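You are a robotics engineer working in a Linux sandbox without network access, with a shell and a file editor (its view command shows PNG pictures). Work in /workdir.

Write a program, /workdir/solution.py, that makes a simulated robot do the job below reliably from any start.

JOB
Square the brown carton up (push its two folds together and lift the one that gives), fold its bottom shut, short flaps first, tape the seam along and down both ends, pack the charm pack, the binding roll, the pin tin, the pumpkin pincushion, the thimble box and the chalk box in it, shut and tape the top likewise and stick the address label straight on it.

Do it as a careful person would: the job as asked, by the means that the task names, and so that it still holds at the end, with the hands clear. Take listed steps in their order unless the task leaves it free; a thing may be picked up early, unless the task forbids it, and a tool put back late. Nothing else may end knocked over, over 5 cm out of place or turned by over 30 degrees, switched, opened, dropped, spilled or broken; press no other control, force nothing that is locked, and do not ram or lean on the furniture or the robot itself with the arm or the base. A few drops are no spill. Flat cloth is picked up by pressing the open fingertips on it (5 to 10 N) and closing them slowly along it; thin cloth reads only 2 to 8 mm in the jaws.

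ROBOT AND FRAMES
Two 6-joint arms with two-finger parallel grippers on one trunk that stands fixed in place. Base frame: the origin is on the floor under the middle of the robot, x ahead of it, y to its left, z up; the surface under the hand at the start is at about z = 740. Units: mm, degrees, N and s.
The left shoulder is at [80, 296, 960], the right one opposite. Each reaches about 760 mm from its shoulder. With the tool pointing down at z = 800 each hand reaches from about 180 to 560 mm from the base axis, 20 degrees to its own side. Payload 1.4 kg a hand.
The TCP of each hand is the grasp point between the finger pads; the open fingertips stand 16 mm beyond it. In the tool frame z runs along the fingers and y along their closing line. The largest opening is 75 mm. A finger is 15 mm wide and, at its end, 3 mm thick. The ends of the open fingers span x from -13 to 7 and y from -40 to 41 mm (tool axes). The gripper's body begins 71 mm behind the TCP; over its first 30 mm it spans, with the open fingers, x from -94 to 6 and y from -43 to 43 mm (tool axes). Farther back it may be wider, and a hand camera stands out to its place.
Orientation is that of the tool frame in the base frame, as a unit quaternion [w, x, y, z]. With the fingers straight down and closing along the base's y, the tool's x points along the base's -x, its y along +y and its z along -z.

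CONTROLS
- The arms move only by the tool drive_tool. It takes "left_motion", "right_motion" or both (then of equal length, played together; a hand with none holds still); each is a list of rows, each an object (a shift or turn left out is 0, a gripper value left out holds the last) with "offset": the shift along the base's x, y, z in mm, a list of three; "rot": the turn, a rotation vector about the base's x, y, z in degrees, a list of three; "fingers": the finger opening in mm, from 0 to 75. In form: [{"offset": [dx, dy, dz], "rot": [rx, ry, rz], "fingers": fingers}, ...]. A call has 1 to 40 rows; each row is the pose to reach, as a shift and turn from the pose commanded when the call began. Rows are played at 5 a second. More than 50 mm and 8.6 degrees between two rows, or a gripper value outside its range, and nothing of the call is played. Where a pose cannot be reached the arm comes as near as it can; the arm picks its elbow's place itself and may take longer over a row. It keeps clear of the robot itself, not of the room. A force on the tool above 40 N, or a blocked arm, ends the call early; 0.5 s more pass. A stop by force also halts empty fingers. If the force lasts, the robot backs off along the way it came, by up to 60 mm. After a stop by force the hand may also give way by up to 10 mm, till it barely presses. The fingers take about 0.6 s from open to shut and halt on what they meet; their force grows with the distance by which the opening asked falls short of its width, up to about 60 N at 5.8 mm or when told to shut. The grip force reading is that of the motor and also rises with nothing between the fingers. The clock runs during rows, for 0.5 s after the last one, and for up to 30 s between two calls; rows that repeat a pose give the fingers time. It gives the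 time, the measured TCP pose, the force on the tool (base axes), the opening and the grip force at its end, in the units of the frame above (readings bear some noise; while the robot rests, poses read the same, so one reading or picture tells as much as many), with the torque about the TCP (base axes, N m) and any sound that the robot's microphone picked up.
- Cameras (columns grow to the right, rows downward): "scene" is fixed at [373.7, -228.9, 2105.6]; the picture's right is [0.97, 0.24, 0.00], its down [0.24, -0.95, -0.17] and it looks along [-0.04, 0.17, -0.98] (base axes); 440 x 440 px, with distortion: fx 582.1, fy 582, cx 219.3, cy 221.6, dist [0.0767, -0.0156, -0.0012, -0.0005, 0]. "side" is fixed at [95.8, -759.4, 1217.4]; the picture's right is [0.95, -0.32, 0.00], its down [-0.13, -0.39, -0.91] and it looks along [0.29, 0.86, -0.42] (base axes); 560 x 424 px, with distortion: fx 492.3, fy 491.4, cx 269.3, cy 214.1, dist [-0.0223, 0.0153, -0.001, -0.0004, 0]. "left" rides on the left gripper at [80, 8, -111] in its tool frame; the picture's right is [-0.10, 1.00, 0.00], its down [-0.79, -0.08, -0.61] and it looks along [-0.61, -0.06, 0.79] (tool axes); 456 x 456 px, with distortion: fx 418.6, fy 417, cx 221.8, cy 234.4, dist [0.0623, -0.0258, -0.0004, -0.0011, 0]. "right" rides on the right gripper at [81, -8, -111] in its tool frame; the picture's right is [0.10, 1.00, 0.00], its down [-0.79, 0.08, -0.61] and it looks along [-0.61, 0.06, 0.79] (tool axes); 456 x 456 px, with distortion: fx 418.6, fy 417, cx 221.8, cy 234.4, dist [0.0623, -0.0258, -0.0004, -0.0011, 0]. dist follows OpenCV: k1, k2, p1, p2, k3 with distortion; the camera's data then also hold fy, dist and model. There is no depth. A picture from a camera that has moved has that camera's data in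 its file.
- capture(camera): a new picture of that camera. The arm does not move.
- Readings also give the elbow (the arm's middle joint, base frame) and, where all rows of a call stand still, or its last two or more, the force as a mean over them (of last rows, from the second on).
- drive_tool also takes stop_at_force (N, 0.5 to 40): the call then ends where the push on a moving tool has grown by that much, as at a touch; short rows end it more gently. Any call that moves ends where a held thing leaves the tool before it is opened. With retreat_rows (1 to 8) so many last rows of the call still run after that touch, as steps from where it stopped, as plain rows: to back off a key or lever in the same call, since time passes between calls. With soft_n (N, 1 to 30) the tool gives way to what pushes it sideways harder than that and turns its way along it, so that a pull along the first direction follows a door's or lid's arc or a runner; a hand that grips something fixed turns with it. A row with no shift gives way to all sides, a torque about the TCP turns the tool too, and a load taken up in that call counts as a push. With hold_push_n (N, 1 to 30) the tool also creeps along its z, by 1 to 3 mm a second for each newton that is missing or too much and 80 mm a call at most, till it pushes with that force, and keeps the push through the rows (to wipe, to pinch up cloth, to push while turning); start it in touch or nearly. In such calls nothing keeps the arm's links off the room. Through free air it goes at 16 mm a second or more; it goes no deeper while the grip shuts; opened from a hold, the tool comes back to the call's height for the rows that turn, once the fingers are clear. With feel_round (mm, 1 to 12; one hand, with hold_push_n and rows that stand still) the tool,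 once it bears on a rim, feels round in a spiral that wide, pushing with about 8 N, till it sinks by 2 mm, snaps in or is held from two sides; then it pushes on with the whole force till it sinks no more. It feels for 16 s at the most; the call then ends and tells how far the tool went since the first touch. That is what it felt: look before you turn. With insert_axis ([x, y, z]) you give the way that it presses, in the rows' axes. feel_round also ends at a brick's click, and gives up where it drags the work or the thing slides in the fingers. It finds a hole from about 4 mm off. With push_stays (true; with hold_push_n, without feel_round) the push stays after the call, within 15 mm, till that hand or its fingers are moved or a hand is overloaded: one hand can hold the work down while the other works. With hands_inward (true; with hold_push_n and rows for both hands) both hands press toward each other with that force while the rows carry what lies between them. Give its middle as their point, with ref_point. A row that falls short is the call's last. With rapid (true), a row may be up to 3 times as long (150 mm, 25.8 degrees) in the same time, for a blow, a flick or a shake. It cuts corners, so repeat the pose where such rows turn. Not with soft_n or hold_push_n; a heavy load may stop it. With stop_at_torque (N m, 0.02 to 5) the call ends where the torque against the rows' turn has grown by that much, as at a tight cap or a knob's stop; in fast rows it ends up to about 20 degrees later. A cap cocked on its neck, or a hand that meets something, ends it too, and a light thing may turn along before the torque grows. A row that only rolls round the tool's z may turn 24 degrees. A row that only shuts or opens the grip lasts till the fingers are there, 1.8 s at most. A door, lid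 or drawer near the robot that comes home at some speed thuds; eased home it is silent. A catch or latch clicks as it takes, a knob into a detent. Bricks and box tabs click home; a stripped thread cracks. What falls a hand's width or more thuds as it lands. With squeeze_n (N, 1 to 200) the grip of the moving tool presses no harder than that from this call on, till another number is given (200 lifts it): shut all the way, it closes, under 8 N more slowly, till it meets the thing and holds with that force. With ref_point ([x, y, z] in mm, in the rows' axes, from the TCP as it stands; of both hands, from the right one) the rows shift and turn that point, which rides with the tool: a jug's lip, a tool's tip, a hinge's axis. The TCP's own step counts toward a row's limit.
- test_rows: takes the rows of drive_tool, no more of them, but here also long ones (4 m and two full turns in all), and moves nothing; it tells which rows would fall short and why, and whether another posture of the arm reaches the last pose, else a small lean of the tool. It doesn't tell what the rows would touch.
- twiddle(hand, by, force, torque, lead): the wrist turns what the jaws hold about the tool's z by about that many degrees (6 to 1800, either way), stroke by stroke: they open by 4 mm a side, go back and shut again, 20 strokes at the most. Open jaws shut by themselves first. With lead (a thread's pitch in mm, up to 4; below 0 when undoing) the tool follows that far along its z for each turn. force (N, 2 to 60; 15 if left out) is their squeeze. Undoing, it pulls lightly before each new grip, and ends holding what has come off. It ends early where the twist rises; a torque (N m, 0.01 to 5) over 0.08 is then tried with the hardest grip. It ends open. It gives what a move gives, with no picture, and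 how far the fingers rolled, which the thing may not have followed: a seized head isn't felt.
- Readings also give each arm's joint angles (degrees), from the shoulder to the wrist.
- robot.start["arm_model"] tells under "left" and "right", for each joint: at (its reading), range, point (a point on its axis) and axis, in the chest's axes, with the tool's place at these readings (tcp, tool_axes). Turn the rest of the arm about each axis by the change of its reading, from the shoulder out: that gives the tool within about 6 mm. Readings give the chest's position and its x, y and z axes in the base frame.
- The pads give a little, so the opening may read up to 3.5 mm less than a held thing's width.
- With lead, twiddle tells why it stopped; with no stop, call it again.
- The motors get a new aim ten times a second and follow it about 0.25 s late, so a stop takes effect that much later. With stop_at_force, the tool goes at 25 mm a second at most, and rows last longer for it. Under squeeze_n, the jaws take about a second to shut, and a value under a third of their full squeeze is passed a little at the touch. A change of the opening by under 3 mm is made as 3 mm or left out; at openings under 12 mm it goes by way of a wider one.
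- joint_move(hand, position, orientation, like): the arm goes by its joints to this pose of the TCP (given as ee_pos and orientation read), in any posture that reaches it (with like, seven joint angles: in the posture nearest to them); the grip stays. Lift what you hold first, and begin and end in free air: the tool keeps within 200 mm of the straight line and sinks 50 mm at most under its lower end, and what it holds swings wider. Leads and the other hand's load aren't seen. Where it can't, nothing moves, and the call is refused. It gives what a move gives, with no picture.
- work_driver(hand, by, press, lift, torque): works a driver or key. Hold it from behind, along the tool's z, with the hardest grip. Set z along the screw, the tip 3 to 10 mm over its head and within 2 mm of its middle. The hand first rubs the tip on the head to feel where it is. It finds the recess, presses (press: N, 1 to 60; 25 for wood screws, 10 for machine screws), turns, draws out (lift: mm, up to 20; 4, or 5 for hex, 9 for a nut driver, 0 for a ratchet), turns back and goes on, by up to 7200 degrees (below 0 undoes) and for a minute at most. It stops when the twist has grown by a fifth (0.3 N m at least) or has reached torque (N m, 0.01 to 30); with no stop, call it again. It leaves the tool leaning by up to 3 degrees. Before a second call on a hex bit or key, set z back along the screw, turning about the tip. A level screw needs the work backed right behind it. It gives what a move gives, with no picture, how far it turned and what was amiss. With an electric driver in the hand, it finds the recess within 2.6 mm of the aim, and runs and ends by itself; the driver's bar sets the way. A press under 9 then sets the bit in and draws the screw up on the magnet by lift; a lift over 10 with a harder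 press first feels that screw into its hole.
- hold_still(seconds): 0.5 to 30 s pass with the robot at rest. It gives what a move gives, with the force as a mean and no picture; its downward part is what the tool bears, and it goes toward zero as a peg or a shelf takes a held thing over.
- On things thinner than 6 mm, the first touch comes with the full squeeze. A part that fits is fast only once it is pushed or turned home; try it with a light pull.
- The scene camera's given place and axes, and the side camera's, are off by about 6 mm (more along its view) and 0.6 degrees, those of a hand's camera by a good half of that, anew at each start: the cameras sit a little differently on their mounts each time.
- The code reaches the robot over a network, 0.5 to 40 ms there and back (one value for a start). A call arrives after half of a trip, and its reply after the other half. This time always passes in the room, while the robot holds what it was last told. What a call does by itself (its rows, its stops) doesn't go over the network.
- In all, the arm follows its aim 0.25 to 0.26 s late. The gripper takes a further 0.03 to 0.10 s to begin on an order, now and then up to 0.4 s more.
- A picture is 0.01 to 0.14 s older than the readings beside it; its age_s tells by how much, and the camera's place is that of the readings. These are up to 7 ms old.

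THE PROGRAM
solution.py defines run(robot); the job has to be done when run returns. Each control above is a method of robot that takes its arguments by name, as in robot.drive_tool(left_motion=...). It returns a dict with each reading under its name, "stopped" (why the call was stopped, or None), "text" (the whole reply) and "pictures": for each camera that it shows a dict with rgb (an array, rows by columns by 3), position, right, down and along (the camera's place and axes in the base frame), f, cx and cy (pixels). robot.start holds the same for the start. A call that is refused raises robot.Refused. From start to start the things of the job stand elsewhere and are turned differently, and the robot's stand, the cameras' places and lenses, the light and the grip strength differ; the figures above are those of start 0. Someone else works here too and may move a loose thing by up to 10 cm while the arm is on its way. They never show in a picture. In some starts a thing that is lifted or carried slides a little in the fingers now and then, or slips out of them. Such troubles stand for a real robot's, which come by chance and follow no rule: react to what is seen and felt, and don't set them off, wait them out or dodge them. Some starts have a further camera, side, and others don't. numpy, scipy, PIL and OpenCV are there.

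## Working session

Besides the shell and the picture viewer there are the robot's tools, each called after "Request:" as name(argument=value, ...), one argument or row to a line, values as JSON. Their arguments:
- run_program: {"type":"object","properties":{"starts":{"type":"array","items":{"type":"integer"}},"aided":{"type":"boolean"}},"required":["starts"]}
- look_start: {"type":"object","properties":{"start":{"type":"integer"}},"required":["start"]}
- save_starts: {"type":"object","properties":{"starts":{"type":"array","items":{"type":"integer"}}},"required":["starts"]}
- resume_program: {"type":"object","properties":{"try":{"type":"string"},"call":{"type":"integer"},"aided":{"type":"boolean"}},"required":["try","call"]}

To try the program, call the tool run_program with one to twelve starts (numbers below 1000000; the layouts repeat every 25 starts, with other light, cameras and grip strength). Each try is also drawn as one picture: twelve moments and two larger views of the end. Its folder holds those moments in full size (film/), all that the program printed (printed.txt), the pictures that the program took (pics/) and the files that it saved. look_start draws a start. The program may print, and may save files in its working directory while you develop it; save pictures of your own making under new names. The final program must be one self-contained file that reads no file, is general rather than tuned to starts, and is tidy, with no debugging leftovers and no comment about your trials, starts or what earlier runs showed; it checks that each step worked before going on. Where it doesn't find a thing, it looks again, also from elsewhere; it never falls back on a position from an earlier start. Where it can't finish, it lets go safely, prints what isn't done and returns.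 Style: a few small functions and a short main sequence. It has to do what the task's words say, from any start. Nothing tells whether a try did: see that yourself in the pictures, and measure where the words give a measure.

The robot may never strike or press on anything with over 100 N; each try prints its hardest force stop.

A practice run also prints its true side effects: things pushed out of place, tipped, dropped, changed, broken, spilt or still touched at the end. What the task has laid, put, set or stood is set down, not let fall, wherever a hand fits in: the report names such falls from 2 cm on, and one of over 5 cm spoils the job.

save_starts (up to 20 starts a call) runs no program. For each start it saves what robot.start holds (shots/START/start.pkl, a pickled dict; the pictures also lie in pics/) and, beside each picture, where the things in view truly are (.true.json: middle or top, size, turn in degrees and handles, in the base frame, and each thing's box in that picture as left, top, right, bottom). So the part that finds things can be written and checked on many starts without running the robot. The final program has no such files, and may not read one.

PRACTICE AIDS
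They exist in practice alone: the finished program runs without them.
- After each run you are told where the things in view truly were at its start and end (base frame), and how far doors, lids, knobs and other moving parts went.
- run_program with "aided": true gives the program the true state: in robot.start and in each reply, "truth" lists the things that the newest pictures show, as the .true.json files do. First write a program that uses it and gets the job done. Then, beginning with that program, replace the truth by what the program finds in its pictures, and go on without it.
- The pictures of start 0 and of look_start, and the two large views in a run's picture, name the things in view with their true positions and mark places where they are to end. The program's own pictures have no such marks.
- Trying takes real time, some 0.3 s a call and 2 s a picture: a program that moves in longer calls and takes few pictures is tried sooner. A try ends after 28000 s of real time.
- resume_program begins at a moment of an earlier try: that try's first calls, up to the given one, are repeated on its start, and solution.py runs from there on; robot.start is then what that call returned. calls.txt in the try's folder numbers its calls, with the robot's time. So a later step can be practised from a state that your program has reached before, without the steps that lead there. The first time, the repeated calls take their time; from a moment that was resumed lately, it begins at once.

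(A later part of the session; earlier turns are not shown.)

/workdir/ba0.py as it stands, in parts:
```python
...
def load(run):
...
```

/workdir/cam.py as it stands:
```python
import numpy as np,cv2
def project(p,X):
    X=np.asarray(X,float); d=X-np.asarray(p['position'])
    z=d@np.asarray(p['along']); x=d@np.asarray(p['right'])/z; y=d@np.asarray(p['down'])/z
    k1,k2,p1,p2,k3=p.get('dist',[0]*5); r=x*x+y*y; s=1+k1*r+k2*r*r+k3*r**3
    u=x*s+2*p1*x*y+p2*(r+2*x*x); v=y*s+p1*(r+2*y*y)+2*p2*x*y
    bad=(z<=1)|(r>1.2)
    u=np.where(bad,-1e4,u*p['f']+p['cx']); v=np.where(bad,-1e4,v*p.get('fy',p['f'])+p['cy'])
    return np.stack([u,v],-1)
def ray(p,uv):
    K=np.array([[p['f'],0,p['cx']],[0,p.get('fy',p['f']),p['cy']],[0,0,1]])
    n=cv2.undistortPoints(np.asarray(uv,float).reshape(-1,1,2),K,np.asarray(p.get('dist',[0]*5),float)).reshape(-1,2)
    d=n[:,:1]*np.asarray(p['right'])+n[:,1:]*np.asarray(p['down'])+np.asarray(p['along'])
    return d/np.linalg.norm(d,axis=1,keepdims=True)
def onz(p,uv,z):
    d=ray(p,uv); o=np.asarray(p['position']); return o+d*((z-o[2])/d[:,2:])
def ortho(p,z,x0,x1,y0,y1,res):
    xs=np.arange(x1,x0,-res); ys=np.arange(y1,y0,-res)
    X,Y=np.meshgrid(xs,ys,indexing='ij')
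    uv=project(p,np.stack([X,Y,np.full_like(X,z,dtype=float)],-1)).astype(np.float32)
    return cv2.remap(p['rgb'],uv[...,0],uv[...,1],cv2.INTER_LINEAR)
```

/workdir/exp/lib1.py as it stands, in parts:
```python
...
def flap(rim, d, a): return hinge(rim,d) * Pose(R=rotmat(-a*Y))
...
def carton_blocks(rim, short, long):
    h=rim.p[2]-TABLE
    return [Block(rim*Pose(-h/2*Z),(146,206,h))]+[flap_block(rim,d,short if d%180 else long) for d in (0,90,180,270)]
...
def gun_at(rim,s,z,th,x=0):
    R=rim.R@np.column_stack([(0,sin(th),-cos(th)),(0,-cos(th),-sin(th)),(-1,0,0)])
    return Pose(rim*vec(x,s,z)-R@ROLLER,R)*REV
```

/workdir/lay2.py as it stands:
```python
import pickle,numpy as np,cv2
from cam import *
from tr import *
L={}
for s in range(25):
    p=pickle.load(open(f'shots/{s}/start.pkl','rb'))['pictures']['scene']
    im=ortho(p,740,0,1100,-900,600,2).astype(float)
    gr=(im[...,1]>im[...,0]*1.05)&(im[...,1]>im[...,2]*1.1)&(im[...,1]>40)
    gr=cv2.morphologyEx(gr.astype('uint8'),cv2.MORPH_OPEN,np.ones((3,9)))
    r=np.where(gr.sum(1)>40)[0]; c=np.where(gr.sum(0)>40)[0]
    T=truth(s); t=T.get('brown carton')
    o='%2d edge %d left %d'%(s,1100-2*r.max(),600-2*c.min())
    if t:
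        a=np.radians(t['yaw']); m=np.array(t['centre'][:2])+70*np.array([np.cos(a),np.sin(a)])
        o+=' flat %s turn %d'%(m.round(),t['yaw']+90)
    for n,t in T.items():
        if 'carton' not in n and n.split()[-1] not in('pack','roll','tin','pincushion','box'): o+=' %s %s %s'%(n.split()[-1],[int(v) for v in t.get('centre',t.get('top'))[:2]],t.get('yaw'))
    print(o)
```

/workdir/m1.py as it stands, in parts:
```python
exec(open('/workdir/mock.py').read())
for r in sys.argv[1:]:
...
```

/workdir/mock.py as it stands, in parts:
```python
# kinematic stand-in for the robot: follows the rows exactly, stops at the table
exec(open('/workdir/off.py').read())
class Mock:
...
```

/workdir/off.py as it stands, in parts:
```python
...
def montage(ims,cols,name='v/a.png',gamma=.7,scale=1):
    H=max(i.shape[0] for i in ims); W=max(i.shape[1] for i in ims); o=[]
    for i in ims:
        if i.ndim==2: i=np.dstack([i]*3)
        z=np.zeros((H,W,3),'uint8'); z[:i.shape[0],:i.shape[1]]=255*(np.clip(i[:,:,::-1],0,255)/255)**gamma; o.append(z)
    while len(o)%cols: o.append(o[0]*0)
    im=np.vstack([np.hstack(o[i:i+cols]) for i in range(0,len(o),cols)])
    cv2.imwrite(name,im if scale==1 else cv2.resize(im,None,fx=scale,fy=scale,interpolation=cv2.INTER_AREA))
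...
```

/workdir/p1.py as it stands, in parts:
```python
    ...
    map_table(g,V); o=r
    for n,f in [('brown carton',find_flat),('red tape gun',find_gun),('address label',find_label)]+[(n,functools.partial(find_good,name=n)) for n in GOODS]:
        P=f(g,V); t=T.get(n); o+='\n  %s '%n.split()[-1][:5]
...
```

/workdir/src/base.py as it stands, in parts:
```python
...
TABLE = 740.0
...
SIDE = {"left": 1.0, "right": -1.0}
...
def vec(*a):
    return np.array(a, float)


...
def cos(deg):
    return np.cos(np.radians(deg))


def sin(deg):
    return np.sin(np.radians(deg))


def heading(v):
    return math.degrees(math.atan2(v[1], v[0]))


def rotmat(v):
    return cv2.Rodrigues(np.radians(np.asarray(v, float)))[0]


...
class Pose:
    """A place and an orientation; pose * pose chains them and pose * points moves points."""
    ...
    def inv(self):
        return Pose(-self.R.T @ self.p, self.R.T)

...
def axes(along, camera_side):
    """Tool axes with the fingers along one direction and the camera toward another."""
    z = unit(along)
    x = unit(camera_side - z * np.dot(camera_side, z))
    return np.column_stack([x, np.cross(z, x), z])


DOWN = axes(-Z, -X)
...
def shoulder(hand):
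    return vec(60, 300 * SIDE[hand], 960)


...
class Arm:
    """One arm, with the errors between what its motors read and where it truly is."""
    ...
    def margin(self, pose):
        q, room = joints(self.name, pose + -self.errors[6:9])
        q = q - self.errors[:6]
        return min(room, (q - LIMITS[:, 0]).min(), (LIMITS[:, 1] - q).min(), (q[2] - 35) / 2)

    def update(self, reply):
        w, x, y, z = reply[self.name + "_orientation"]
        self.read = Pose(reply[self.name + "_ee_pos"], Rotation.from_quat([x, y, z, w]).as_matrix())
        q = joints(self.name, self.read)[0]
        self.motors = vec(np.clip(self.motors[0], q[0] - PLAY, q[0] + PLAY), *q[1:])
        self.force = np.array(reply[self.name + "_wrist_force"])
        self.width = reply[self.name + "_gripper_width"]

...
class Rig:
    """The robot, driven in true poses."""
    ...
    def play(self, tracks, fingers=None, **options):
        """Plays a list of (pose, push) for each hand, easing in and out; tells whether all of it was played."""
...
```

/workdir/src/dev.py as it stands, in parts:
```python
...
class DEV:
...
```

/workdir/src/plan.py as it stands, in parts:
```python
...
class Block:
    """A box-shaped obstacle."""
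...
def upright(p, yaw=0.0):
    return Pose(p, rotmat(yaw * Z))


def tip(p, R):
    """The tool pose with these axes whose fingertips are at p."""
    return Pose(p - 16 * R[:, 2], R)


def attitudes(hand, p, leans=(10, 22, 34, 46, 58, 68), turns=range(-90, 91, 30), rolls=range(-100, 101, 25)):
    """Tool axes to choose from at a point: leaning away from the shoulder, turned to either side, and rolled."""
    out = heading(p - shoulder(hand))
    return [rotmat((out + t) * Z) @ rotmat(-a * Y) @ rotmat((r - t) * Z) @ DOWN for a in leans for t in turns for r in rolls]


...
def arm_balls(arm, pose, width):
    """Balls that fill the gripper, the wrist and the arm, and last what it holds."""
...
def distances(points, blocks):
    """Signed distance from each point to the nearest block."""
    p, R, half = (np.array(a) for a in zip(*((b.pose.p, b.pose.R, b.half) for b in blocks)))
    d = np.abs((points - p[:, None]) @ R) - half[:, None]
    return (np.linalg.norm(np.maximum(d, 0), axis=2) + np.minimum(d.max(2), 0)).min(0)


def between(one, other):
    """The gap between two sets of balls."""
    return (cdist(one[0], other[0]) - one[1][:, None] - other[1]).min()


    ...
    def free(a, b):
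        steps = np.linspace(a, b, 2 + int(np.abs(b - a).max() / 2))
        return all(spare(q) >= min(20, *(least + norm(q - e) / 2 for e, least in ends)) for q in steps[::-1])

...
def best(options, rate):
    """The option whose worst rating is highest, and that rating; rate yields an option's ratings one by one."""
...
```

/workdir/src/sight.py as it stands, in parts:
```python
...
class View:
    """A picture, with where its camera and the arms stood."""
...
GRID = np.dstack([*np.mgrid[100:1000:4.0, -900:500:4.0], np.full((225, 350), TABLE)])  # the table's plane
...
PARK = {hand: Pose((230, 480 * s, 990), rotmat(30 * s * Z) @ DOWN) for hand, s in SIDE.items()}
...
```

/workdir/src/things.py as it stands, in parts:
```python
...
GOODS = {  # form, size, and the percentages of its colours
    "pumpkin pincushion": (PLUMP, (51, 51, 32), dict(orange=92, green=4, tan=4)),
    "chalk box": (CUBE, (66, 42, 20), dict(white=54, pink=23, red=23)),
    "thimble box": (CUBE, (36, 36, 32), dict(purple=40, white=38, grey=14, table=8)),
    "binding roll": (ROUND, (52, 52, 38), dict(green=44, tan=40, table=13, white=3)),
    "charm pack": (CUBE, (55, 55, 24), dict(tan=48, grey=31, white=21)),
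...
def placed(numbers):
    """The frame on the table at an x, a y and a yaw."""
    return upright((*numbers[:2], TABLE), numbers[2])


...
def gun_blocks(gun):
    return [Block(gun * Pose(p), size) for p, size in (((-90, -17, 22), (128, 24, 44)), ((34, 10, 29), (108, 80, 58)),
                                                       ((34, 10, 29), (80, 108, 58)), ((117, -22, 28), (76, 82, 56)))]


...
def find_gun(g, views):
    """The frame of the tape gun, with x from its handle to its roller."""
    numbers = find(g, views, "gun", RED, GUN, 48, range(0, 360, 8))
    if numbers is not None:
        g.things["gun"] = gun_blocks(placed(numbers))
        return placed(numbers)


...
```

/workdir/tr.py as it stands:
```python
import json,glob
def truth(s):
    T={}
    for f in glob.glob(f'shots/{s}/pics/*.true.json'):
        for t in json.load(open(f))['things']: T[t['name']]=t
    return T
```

```bash
cd /workdir; cat > syn.py <<'E'
# builds v/layouts.pkl: numbers of all things for the 25 layouts
exec(open('/workdir/mock.py').read())
from tr import truth
import subprocess
E={int(l.split()[0]):(int(l.split()[2]),int(l.split()[4])) for l in subprocess.getoutput('python3 lay2.py').split('\n')}
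L={}
for s in range(25):
    T=truth(s); os.chdir('/tmp/m'); DEV.g=None; g=Rig(Mock(s)); os.chdir('/workdir'); e,l=E[s]
    g.table=np.uint8((GRID[...,0]>e)&(GRID[...,1]<l)); t=T['brown carton back wall']; a=T['brown carton back bottom flap']['centre']; yaw=heading(np.subtract(t['centre'],a))
    d=dict(edge=(e,l),carton=(*(placed((*t['centre'][:2],yaw))*(70*Y))[:2],yaw),label=(*T['address label']['centre'][:2],T['address label']['yaw']+90))
    if 'red tape gun' in T: d['gun']=(*T['red tape gun']['centre'][:2],T['red tape gun']['yaw'])
    else:
        v=View(g,'scene'); v.free[:]=True; p=find_gun(g,[v]); d['gun']=p and (*p.p[:2],heading(p.R[:,0]))
    for n in GOODS: d[n]=(*T[n]['centre'][:2],T[n]['yaw']) if n in T else None
    L[s]=d; print(s,np.round(d['carton']),d['gun'] and np.round(d['gun']),[n for n in d if d[n] is None],end=' | ')
pickle.dump(L,open('v/layouts.pkl','wb'))
E
python3 syn.py
cat >> mock.py <<'E'
def layout(s):
    os.makedirs('/tmp/m%d'%os.getpid(),exist_ok=True); os.chdir('/tmp/m%d'%os.getpid()); DEV.g=None; DEV.n=0; m=Mock(s); g=Rig(m); os.chdir('/workdir')
    d=pickle.load(open('v/layouts.pkl','rb'))[s]; e,l=d.pop('edge'); F={n:placed(v) for n,v in d.items()}
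    g.table=np.uint8((GRID[...,0]>e)&(GRID[...,1]<l)&(GRID[...,0]<e+700))
    g.things={n:[Block(F[n]*Pose(z[2]/2*Z),z)] for n,(_,z,_) in GOODS.items()}
    g.things.update(carton=[Block(F['carton']*Pose(6*Z),(242,340,12))],gun=gun_blocks(F['gun']),label=[Block(F['label']*Pose((37.5,0,38)),(118,120,76)),Block(F['label']*Pose(75*Z),(90,56,2))],
      clutter=[Block(Pose((e+436+32*k,l-490,TABLE+28*(k+1))),(32,420,56*(k+1))) for k in range(5)]+[Block(Pose((e+204,l-945,TABLE+20)),(290,170,40))])
    g.play({h:[(PARK[h],0*Z)] for h in SIDE}); return g,F,m
def draw(g,tag='',arms=True,r=3.4):
    im=np.full((int(760/r),int(1150/r),3),40,'uint8'); P=lambda p:np.int32((vec(400,860)-np.asarray(p)[...,1::-1])/r)
    cv2.fillConvexPoly(im,cv2.convexHull(P(GRID[g.table>0])),(70,100,70))
    for n,bs in g.things.items():
        for b in bs: cv2.polylines(im,[cv2.convexHull(P(b.corners))],1,dict(clutter=(150,150,150),gun=(255,60,60),carton=(255,170,60),label=(255,255,255)).get(n,(255,255,0)))
    for h,a in g.arms.items():
        cv2.circle(im,P(shoulder(h)),5,(0,200,255),-1)
        if arms:
            for p,k in zip(*arm_balls(a,a.pose,a.width)): cv2.circle(im,P(p),int(k/r),(0,200,255) if h=='left' else (200,120,255))
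    cv2.putText(im,str(tag),(2,14),0,.5,(255,255,255)); return im
E
python3 - <<'E'
exec(open('/workdir/mock.py').read())
o=[]
for s in range(25):
    try: o.append(draw(layout(s)[0],s,False,4))
    except TypeError: pass
montage(o,5)
E
```

```text
0 [348. -95.   0.] [ 371. -358.   10.] [] | 1 [528. -54.  68.] [ 518. -360.   -4.] [] | 2 [ 472. -263.  -22.] [ 513. -526.    7.] [] | 3 [ 498. -245.    0.] [ 539. -504.   10.] [] | 4 [ 398. -195.    0.] [ 436. -465.   10.] [] | 5 [ 394. -308.   13.] [ 415. -573.   17.] [] | 6 [ 461. -181.    6.] [ 552. -432.   28.] [] | 7 [338. -77.   9.] [ 380. -366.   15.] [] | 8 [ 501. -179.   11.] [ 547. -454.   -4.] [] | 9 [ 370. -276.   -9.] None ['gun'] | 10 [ 442. -227.    9.] None ['gun'] | 11 [ 327. -220.    9.] None ['gun'] | 12 [ 398. -245.    0.] [ 433. -517.   10.] [] | 13 [394. -94.  18.] [ 464. -388.   20.] [] | 14 [ 351. -207.   18.] [ 435. -458.   13.] [] | 15 [ 438. -344.   -1.] None ['gun'] | 16 [ 459. -224.    0.] [ 528. -597.    9.] [] | 17 [ 417. -287.   27.] [ 418. -584.    3.] [] | 18 [ 321. -266.    4.] None ['gun'] | 19 [ 353. -120.   -4.] [ 374. -351.    7.] [] | 20 [ 398. -145.    0.] [ 439. -436.   10.] [] | 21 [ 431. -272.  -18.] None ['gun'] | 22 [ 490. -264.    1.] [ 582. -584.    7.] [] | 23 [ 433. -181.    4.] [ 403. -435.   10.] [] | 24 [ 399. -100.   20.] [ 480. -402.   16.] [] | 
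```

View /workdir/v/a.png

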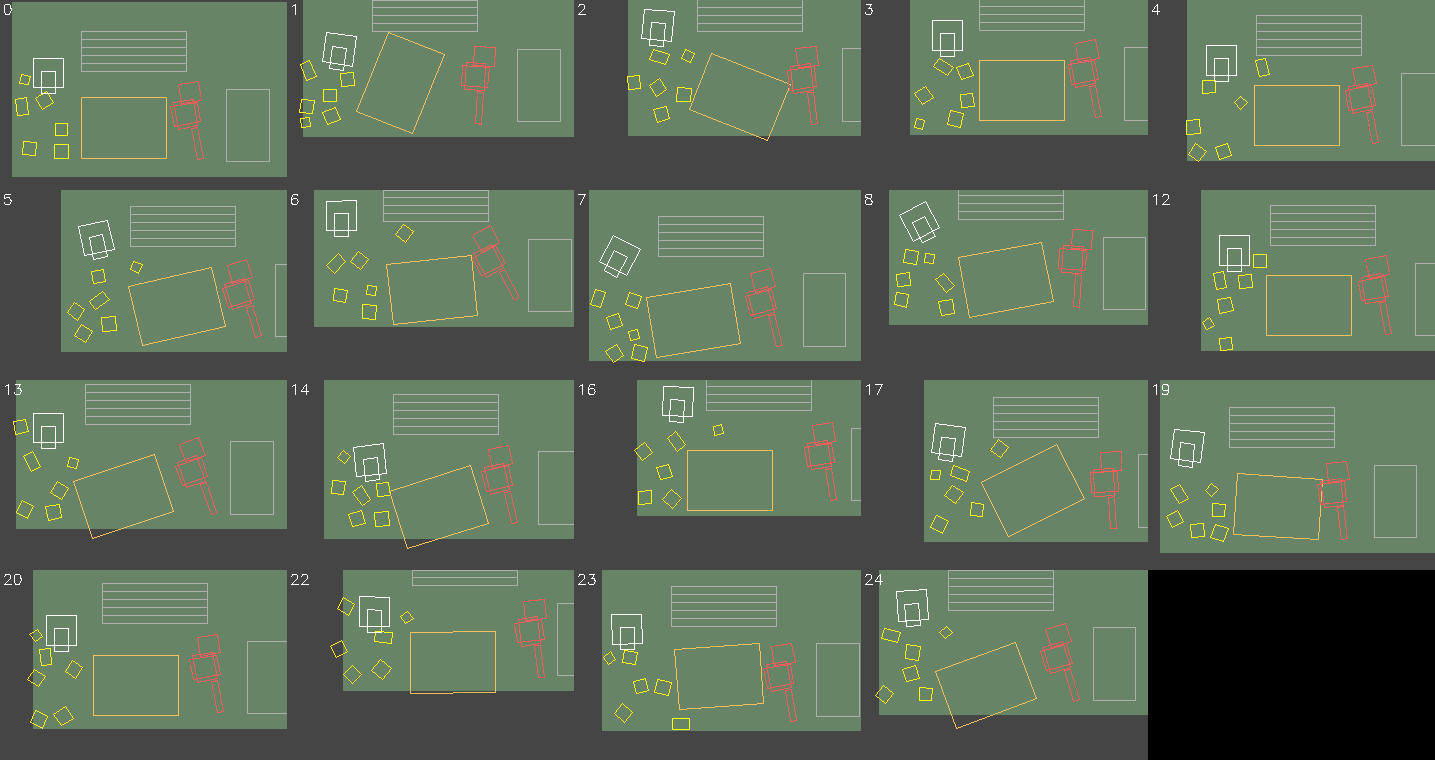

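```bash
cd /workdir; python3 - <<'E'
import pickle
L=pickle.load(open('v/layouts.pkl','rb'))
for s,v in {9:(420,-545,10),10:(470,-500,10),11:(390,-490,10),15:(490,-583,16),18:(438,-536,15),21:(450,-545,8),22:(582,-545,7),16:(528,-560,9),0:(382,-363,10)}.items(): L[s]['gun']=v
pickle.dump(L,open('v/layouts.pkl','wb'))
E
cat > pl6.py <<'E'
exec(open('src/base.py').read()+open('src/plan.py').read()+open('exp/lib1.py').read())
L,Rr=Arm('left'),Arm('right')
def lean(rim,t,a): return rim.R@rotmat(t*Z)@rotmat(-a*Y)@DOWN
def rate(c,dh,top):
    rim=upright((*c,top),heading(shoulder('left')-vec(*c,0))-90+dh)
    def held(d,p,R,a): return flap(rim,d,a)*flap(rim,d,0).inv()*tip(flap(rim,d,0)*vec(*p),R)
    r=[held(d,(0,0,48),lean(rim,0,30),a) for d in(90,270) for a in(0,60)]+[held(d,(0,0,48),lean(rim,0,30),0)+35*Z for d in(90,270)]+[tip(rim*vec(0,y,z),lean(rim,0,30)) for y,z in((0,0),(-66,85),(0,85))]
    n=[tip(flap(rim,180,a)*vec(4,-55,50),lean(rim,28,np.interp(a,(0,90),(58,40)))) for a in(-20,0,45,90)]
    l=[tip(flap(rim,90,a)*vec(6,0,40),lean(rim,-85,62)) for a in(-15,98)]+[held(0,(0,70,48),lean(rim,-90,58),a) for a in(0,70)]+[tip(rim*vec(0,72,z),lean(rim,-85,50)) for z in(0,70)]
    G=Pose((-52,-17,0),axes(vec(sin(20),0,-cos(20)),X))
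    t=[gun_at(rim,*a)*REV.inv()*G for a in((-125,-42,55),(-95,14,20),(10,14,0),(90,14,-30),(113,-20,-55),(113,-50,-55),(135,-60,-35))]
    return [min(A.margin(p) for p in P) for A,P in((Rr,r),(Rr,n),(L,l),(Rr,t))]
for dh in(-20,0):
  print('dh',dh,'  right-short near left tape')
  for x in range(340,541,40):
    print(x,' | '.join('%3d%3d%3d%3d'%tuple(np.clip(np.minimum(rate((x,y),dh,912),rate((x,y),dh,844)),-9,99)) for y in range(-60,-361,-60)))
E
python3 pl6.py
```

```text
dh -20   right-short near left tape
340  20 14 -8  4 |  24  8  2 10 |  22  4 11 10 |  24  4 20 10 |  24  7 13  9 |  17 14 -8  9
380  21 16 -2 14 |  23 10  6 14 |  24  7 14 13 |  27  6 20 12 |  24  9  8 10 |  23 16 -9  9
420  18 21  2 20 |  24 15 10 19 |  27 12 18 17 |  26 12 16 14 |  24 15  1 12 |  23 21 -9  5
460  14 28  8 23 |  20 23 15 22 |  23 19 21 18 |  23 19 10 15 |  21 22 -9 11 |  18 28 -9 -8
500   7 30 13 16 |  12 31 20 17 |  15 28 15 15 |  15 28  2  9 |  13 31 -9 -5 |  10 36 -9 -9
540  -9 24 18 -3 |  -3 28 18  0 |   2 30  8 -3 |   3 32 -9 -9 |   0 31 -9 -9 |  -8 30 -9 -9
dh 0   right-short near left tape
340  26 10  8 16 |  26  7 15 12 |  24  8 22 10 |  17 14 26  9 |   9  6 16 -9 |   1 -5  0 -9
380  25 17 11 16 |  24 14 18 13 |  23 14 25 10 |  21 20 23  1 |  10 17 12 -9 |  -1  4 -8 -9
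420  17 26 15 11 |  21 23 22 10 |  23 24 27  2 |  17 28 19 -9 |   4 23  6 -9 |  -7 11 -9 -9
460   7 34 20 -9 |  12 34 26 -9 |  14 34 23 -9 |   7 31 14 -9 |  -4 26 -3 -9 |  -9 14 -9 -9
500  -9 28 24 -9 |  -4 31 26 -9 |   1 32 18 -9 |  -6 30  7 -9 |  -9 25 -9 -9 |  -9 14 -9 -9
540  -9 20 27 -9 |  -9 24 21 -9 |  -9 26 12 -9 |  -9 27 -4 -9 |  -9 23 -9 -9 |  -9 12 -9 -9
```

```bash
cd /workdir; cat > pl7.py <<'E'
exec(open('src/base.py').read()+open('exp/lib1.py').read()+open('src/plan.py').read())
import sys
L,Rr=Arm('left'),Arm('right')
B=[(u,-17,0,18) for u in(-140,-110,-80,-45)]+[(34+28*cos(a),10+28*sin(a),0,33) for a in range(0,360,60)]+[(100,-30,0,30),(135,-42,0,29)]
def rate(c,dh,beta,top,th0,th1=-58):
    rim=upright((*c,top),heading(shoulder('left')-vec(*c,0))-90+dh); G=Pose((-52,-17,0),axes(vec(sin(beta),0,-cos(beta)),X))
    Rr.held=np.array([[*(G.inv()*vec(*b[:3])),b[3]] for b in B])
    P=[gun_at(rim,*a)*REV.inv()*G for a in((-125,-45,th0),(-95,14,min(th0,30)),(10,14,10),(40,14,-30),(60,14,th1),(115,14,th1),(113,-55,th1),(120,-55,-35))]
    m0=min(Rr.margin(p) for p in P[:2]); m=min(Rr.margin(p) for p in P[2:])
    if min(m,m0)<0: return m0,m,0
    O=[arm_balls(Rr,p,22) for p in P[4:]]; O=(np.vstack([o[0] for o in O]),np.concatenate([o[1] for o in O]))
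    bl=carton_blocks(rim,90,90)[:1]
    opts=[tip(rim*vec(55,s,3),R) for s in(75,) for R in attitudes('left',rim.p,(20,32,44,56,68),range(-90,16,15),range(-100,101,25))]
    def rt(p):
        yield L.margin(p)
        b=arm_balls(L,p,0); yield between((b[0][10:],b[1][10:]),O)
        yield (distances(b[0][16:],bl)-b[1][16:]).min()+10
    return m0,m,best(opts,rt)[1]
H=(-20,-10,0,10); beta=int(sys.argv[1])
print(beta,H)
for c in((350,-120),(400,-120),(400,-180),(400,-240),(470,-130),(470,-200)):
    print(c,' | '.join(' /'.join('%3d%3d%3d'%rate(c,dh,beta,top,40) for top in(912,844)) for dh in H),flush=True)
E
(python3 pl7.py 8 > /tmp/a &  python3 pl7.py 25 > /tmp/b; wait; cat /tmp/a /tmp/b)
```

```text
8 (-20, -10, 0, 10)
(350, -120)  28 13  0 / 21 13 12 |  26 18 21 / 26 18 28 |  22 22 32 / 22 22 33 |  17 27 34 / 17 14 36
(400, -120)  33 21 -6 / 28 21 15 |  28 27 15 / 28 26 28 |  22 33 28 / 22 16 31 |  17 23 31 / 17  7 34
(400, -180)  28 21-14 / 28 21  5 |  23 26 12 / 23 20 25 |  18 26 28 / 18 11 28 |  13 15 31 / 13  2 31
(400, -240)  22 23-10 / 22 23 -9 |  18 27 15 / 18 15 17 |  13 19 24 / 13  6 24 |   9  7 28 /  9 -3  0
(470, -130)  34 34 -8 / 34 29  4 |  26 35 13 / 27 19 25 |  15 30 28 / 18 10 29 |  -3 17  0 /  2  0 31
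(470, -200)  29 34-11 / 29 23-11 |  23 32 15 / 23 14 15 |  14 21 24 / 16  4 24 |  -8  8  0 /  0 -5  0
25 (-20, -10, 0, 10)
(350, -120)  26 -8  0 / 26  6-35 |  23 12  0 / 23 12 -3 |  20 14 32 / 20 14 33 |  17 17 34 / 18 17 36
(400, -120)  28 13-24 / 28 13-30 |  24 17 12 / 24 17 15 |  16 21 28 / 21 21 31 |  -8 25  0 /  4 25 34
(400, -180)  24 13-17 / 24 13-21 |  21 16 12 / 21 16 25 |  11 20 28 / 17 20 28 | -22 23  0 / -8 23  0
(400, -240)  21 14-17 / 21 14-17 |  18 17 15 / 19 17 17 |  -1 20  0 /  8 20 24 | -50 23  0 /-31 17  0
(470, -130)  23 22-19 / 27 22-15 |   8 27 13 / 14 27 25 | -34 26  0 /-15 33  0 | -96 21  0 /-79 24  0
(470, -200)  20 22-13 / 24 22-13 |   1 27 15 /  9 27 15 | -50 26  0 /-31 30  0 | -111 21  0 /-94 15  0
```

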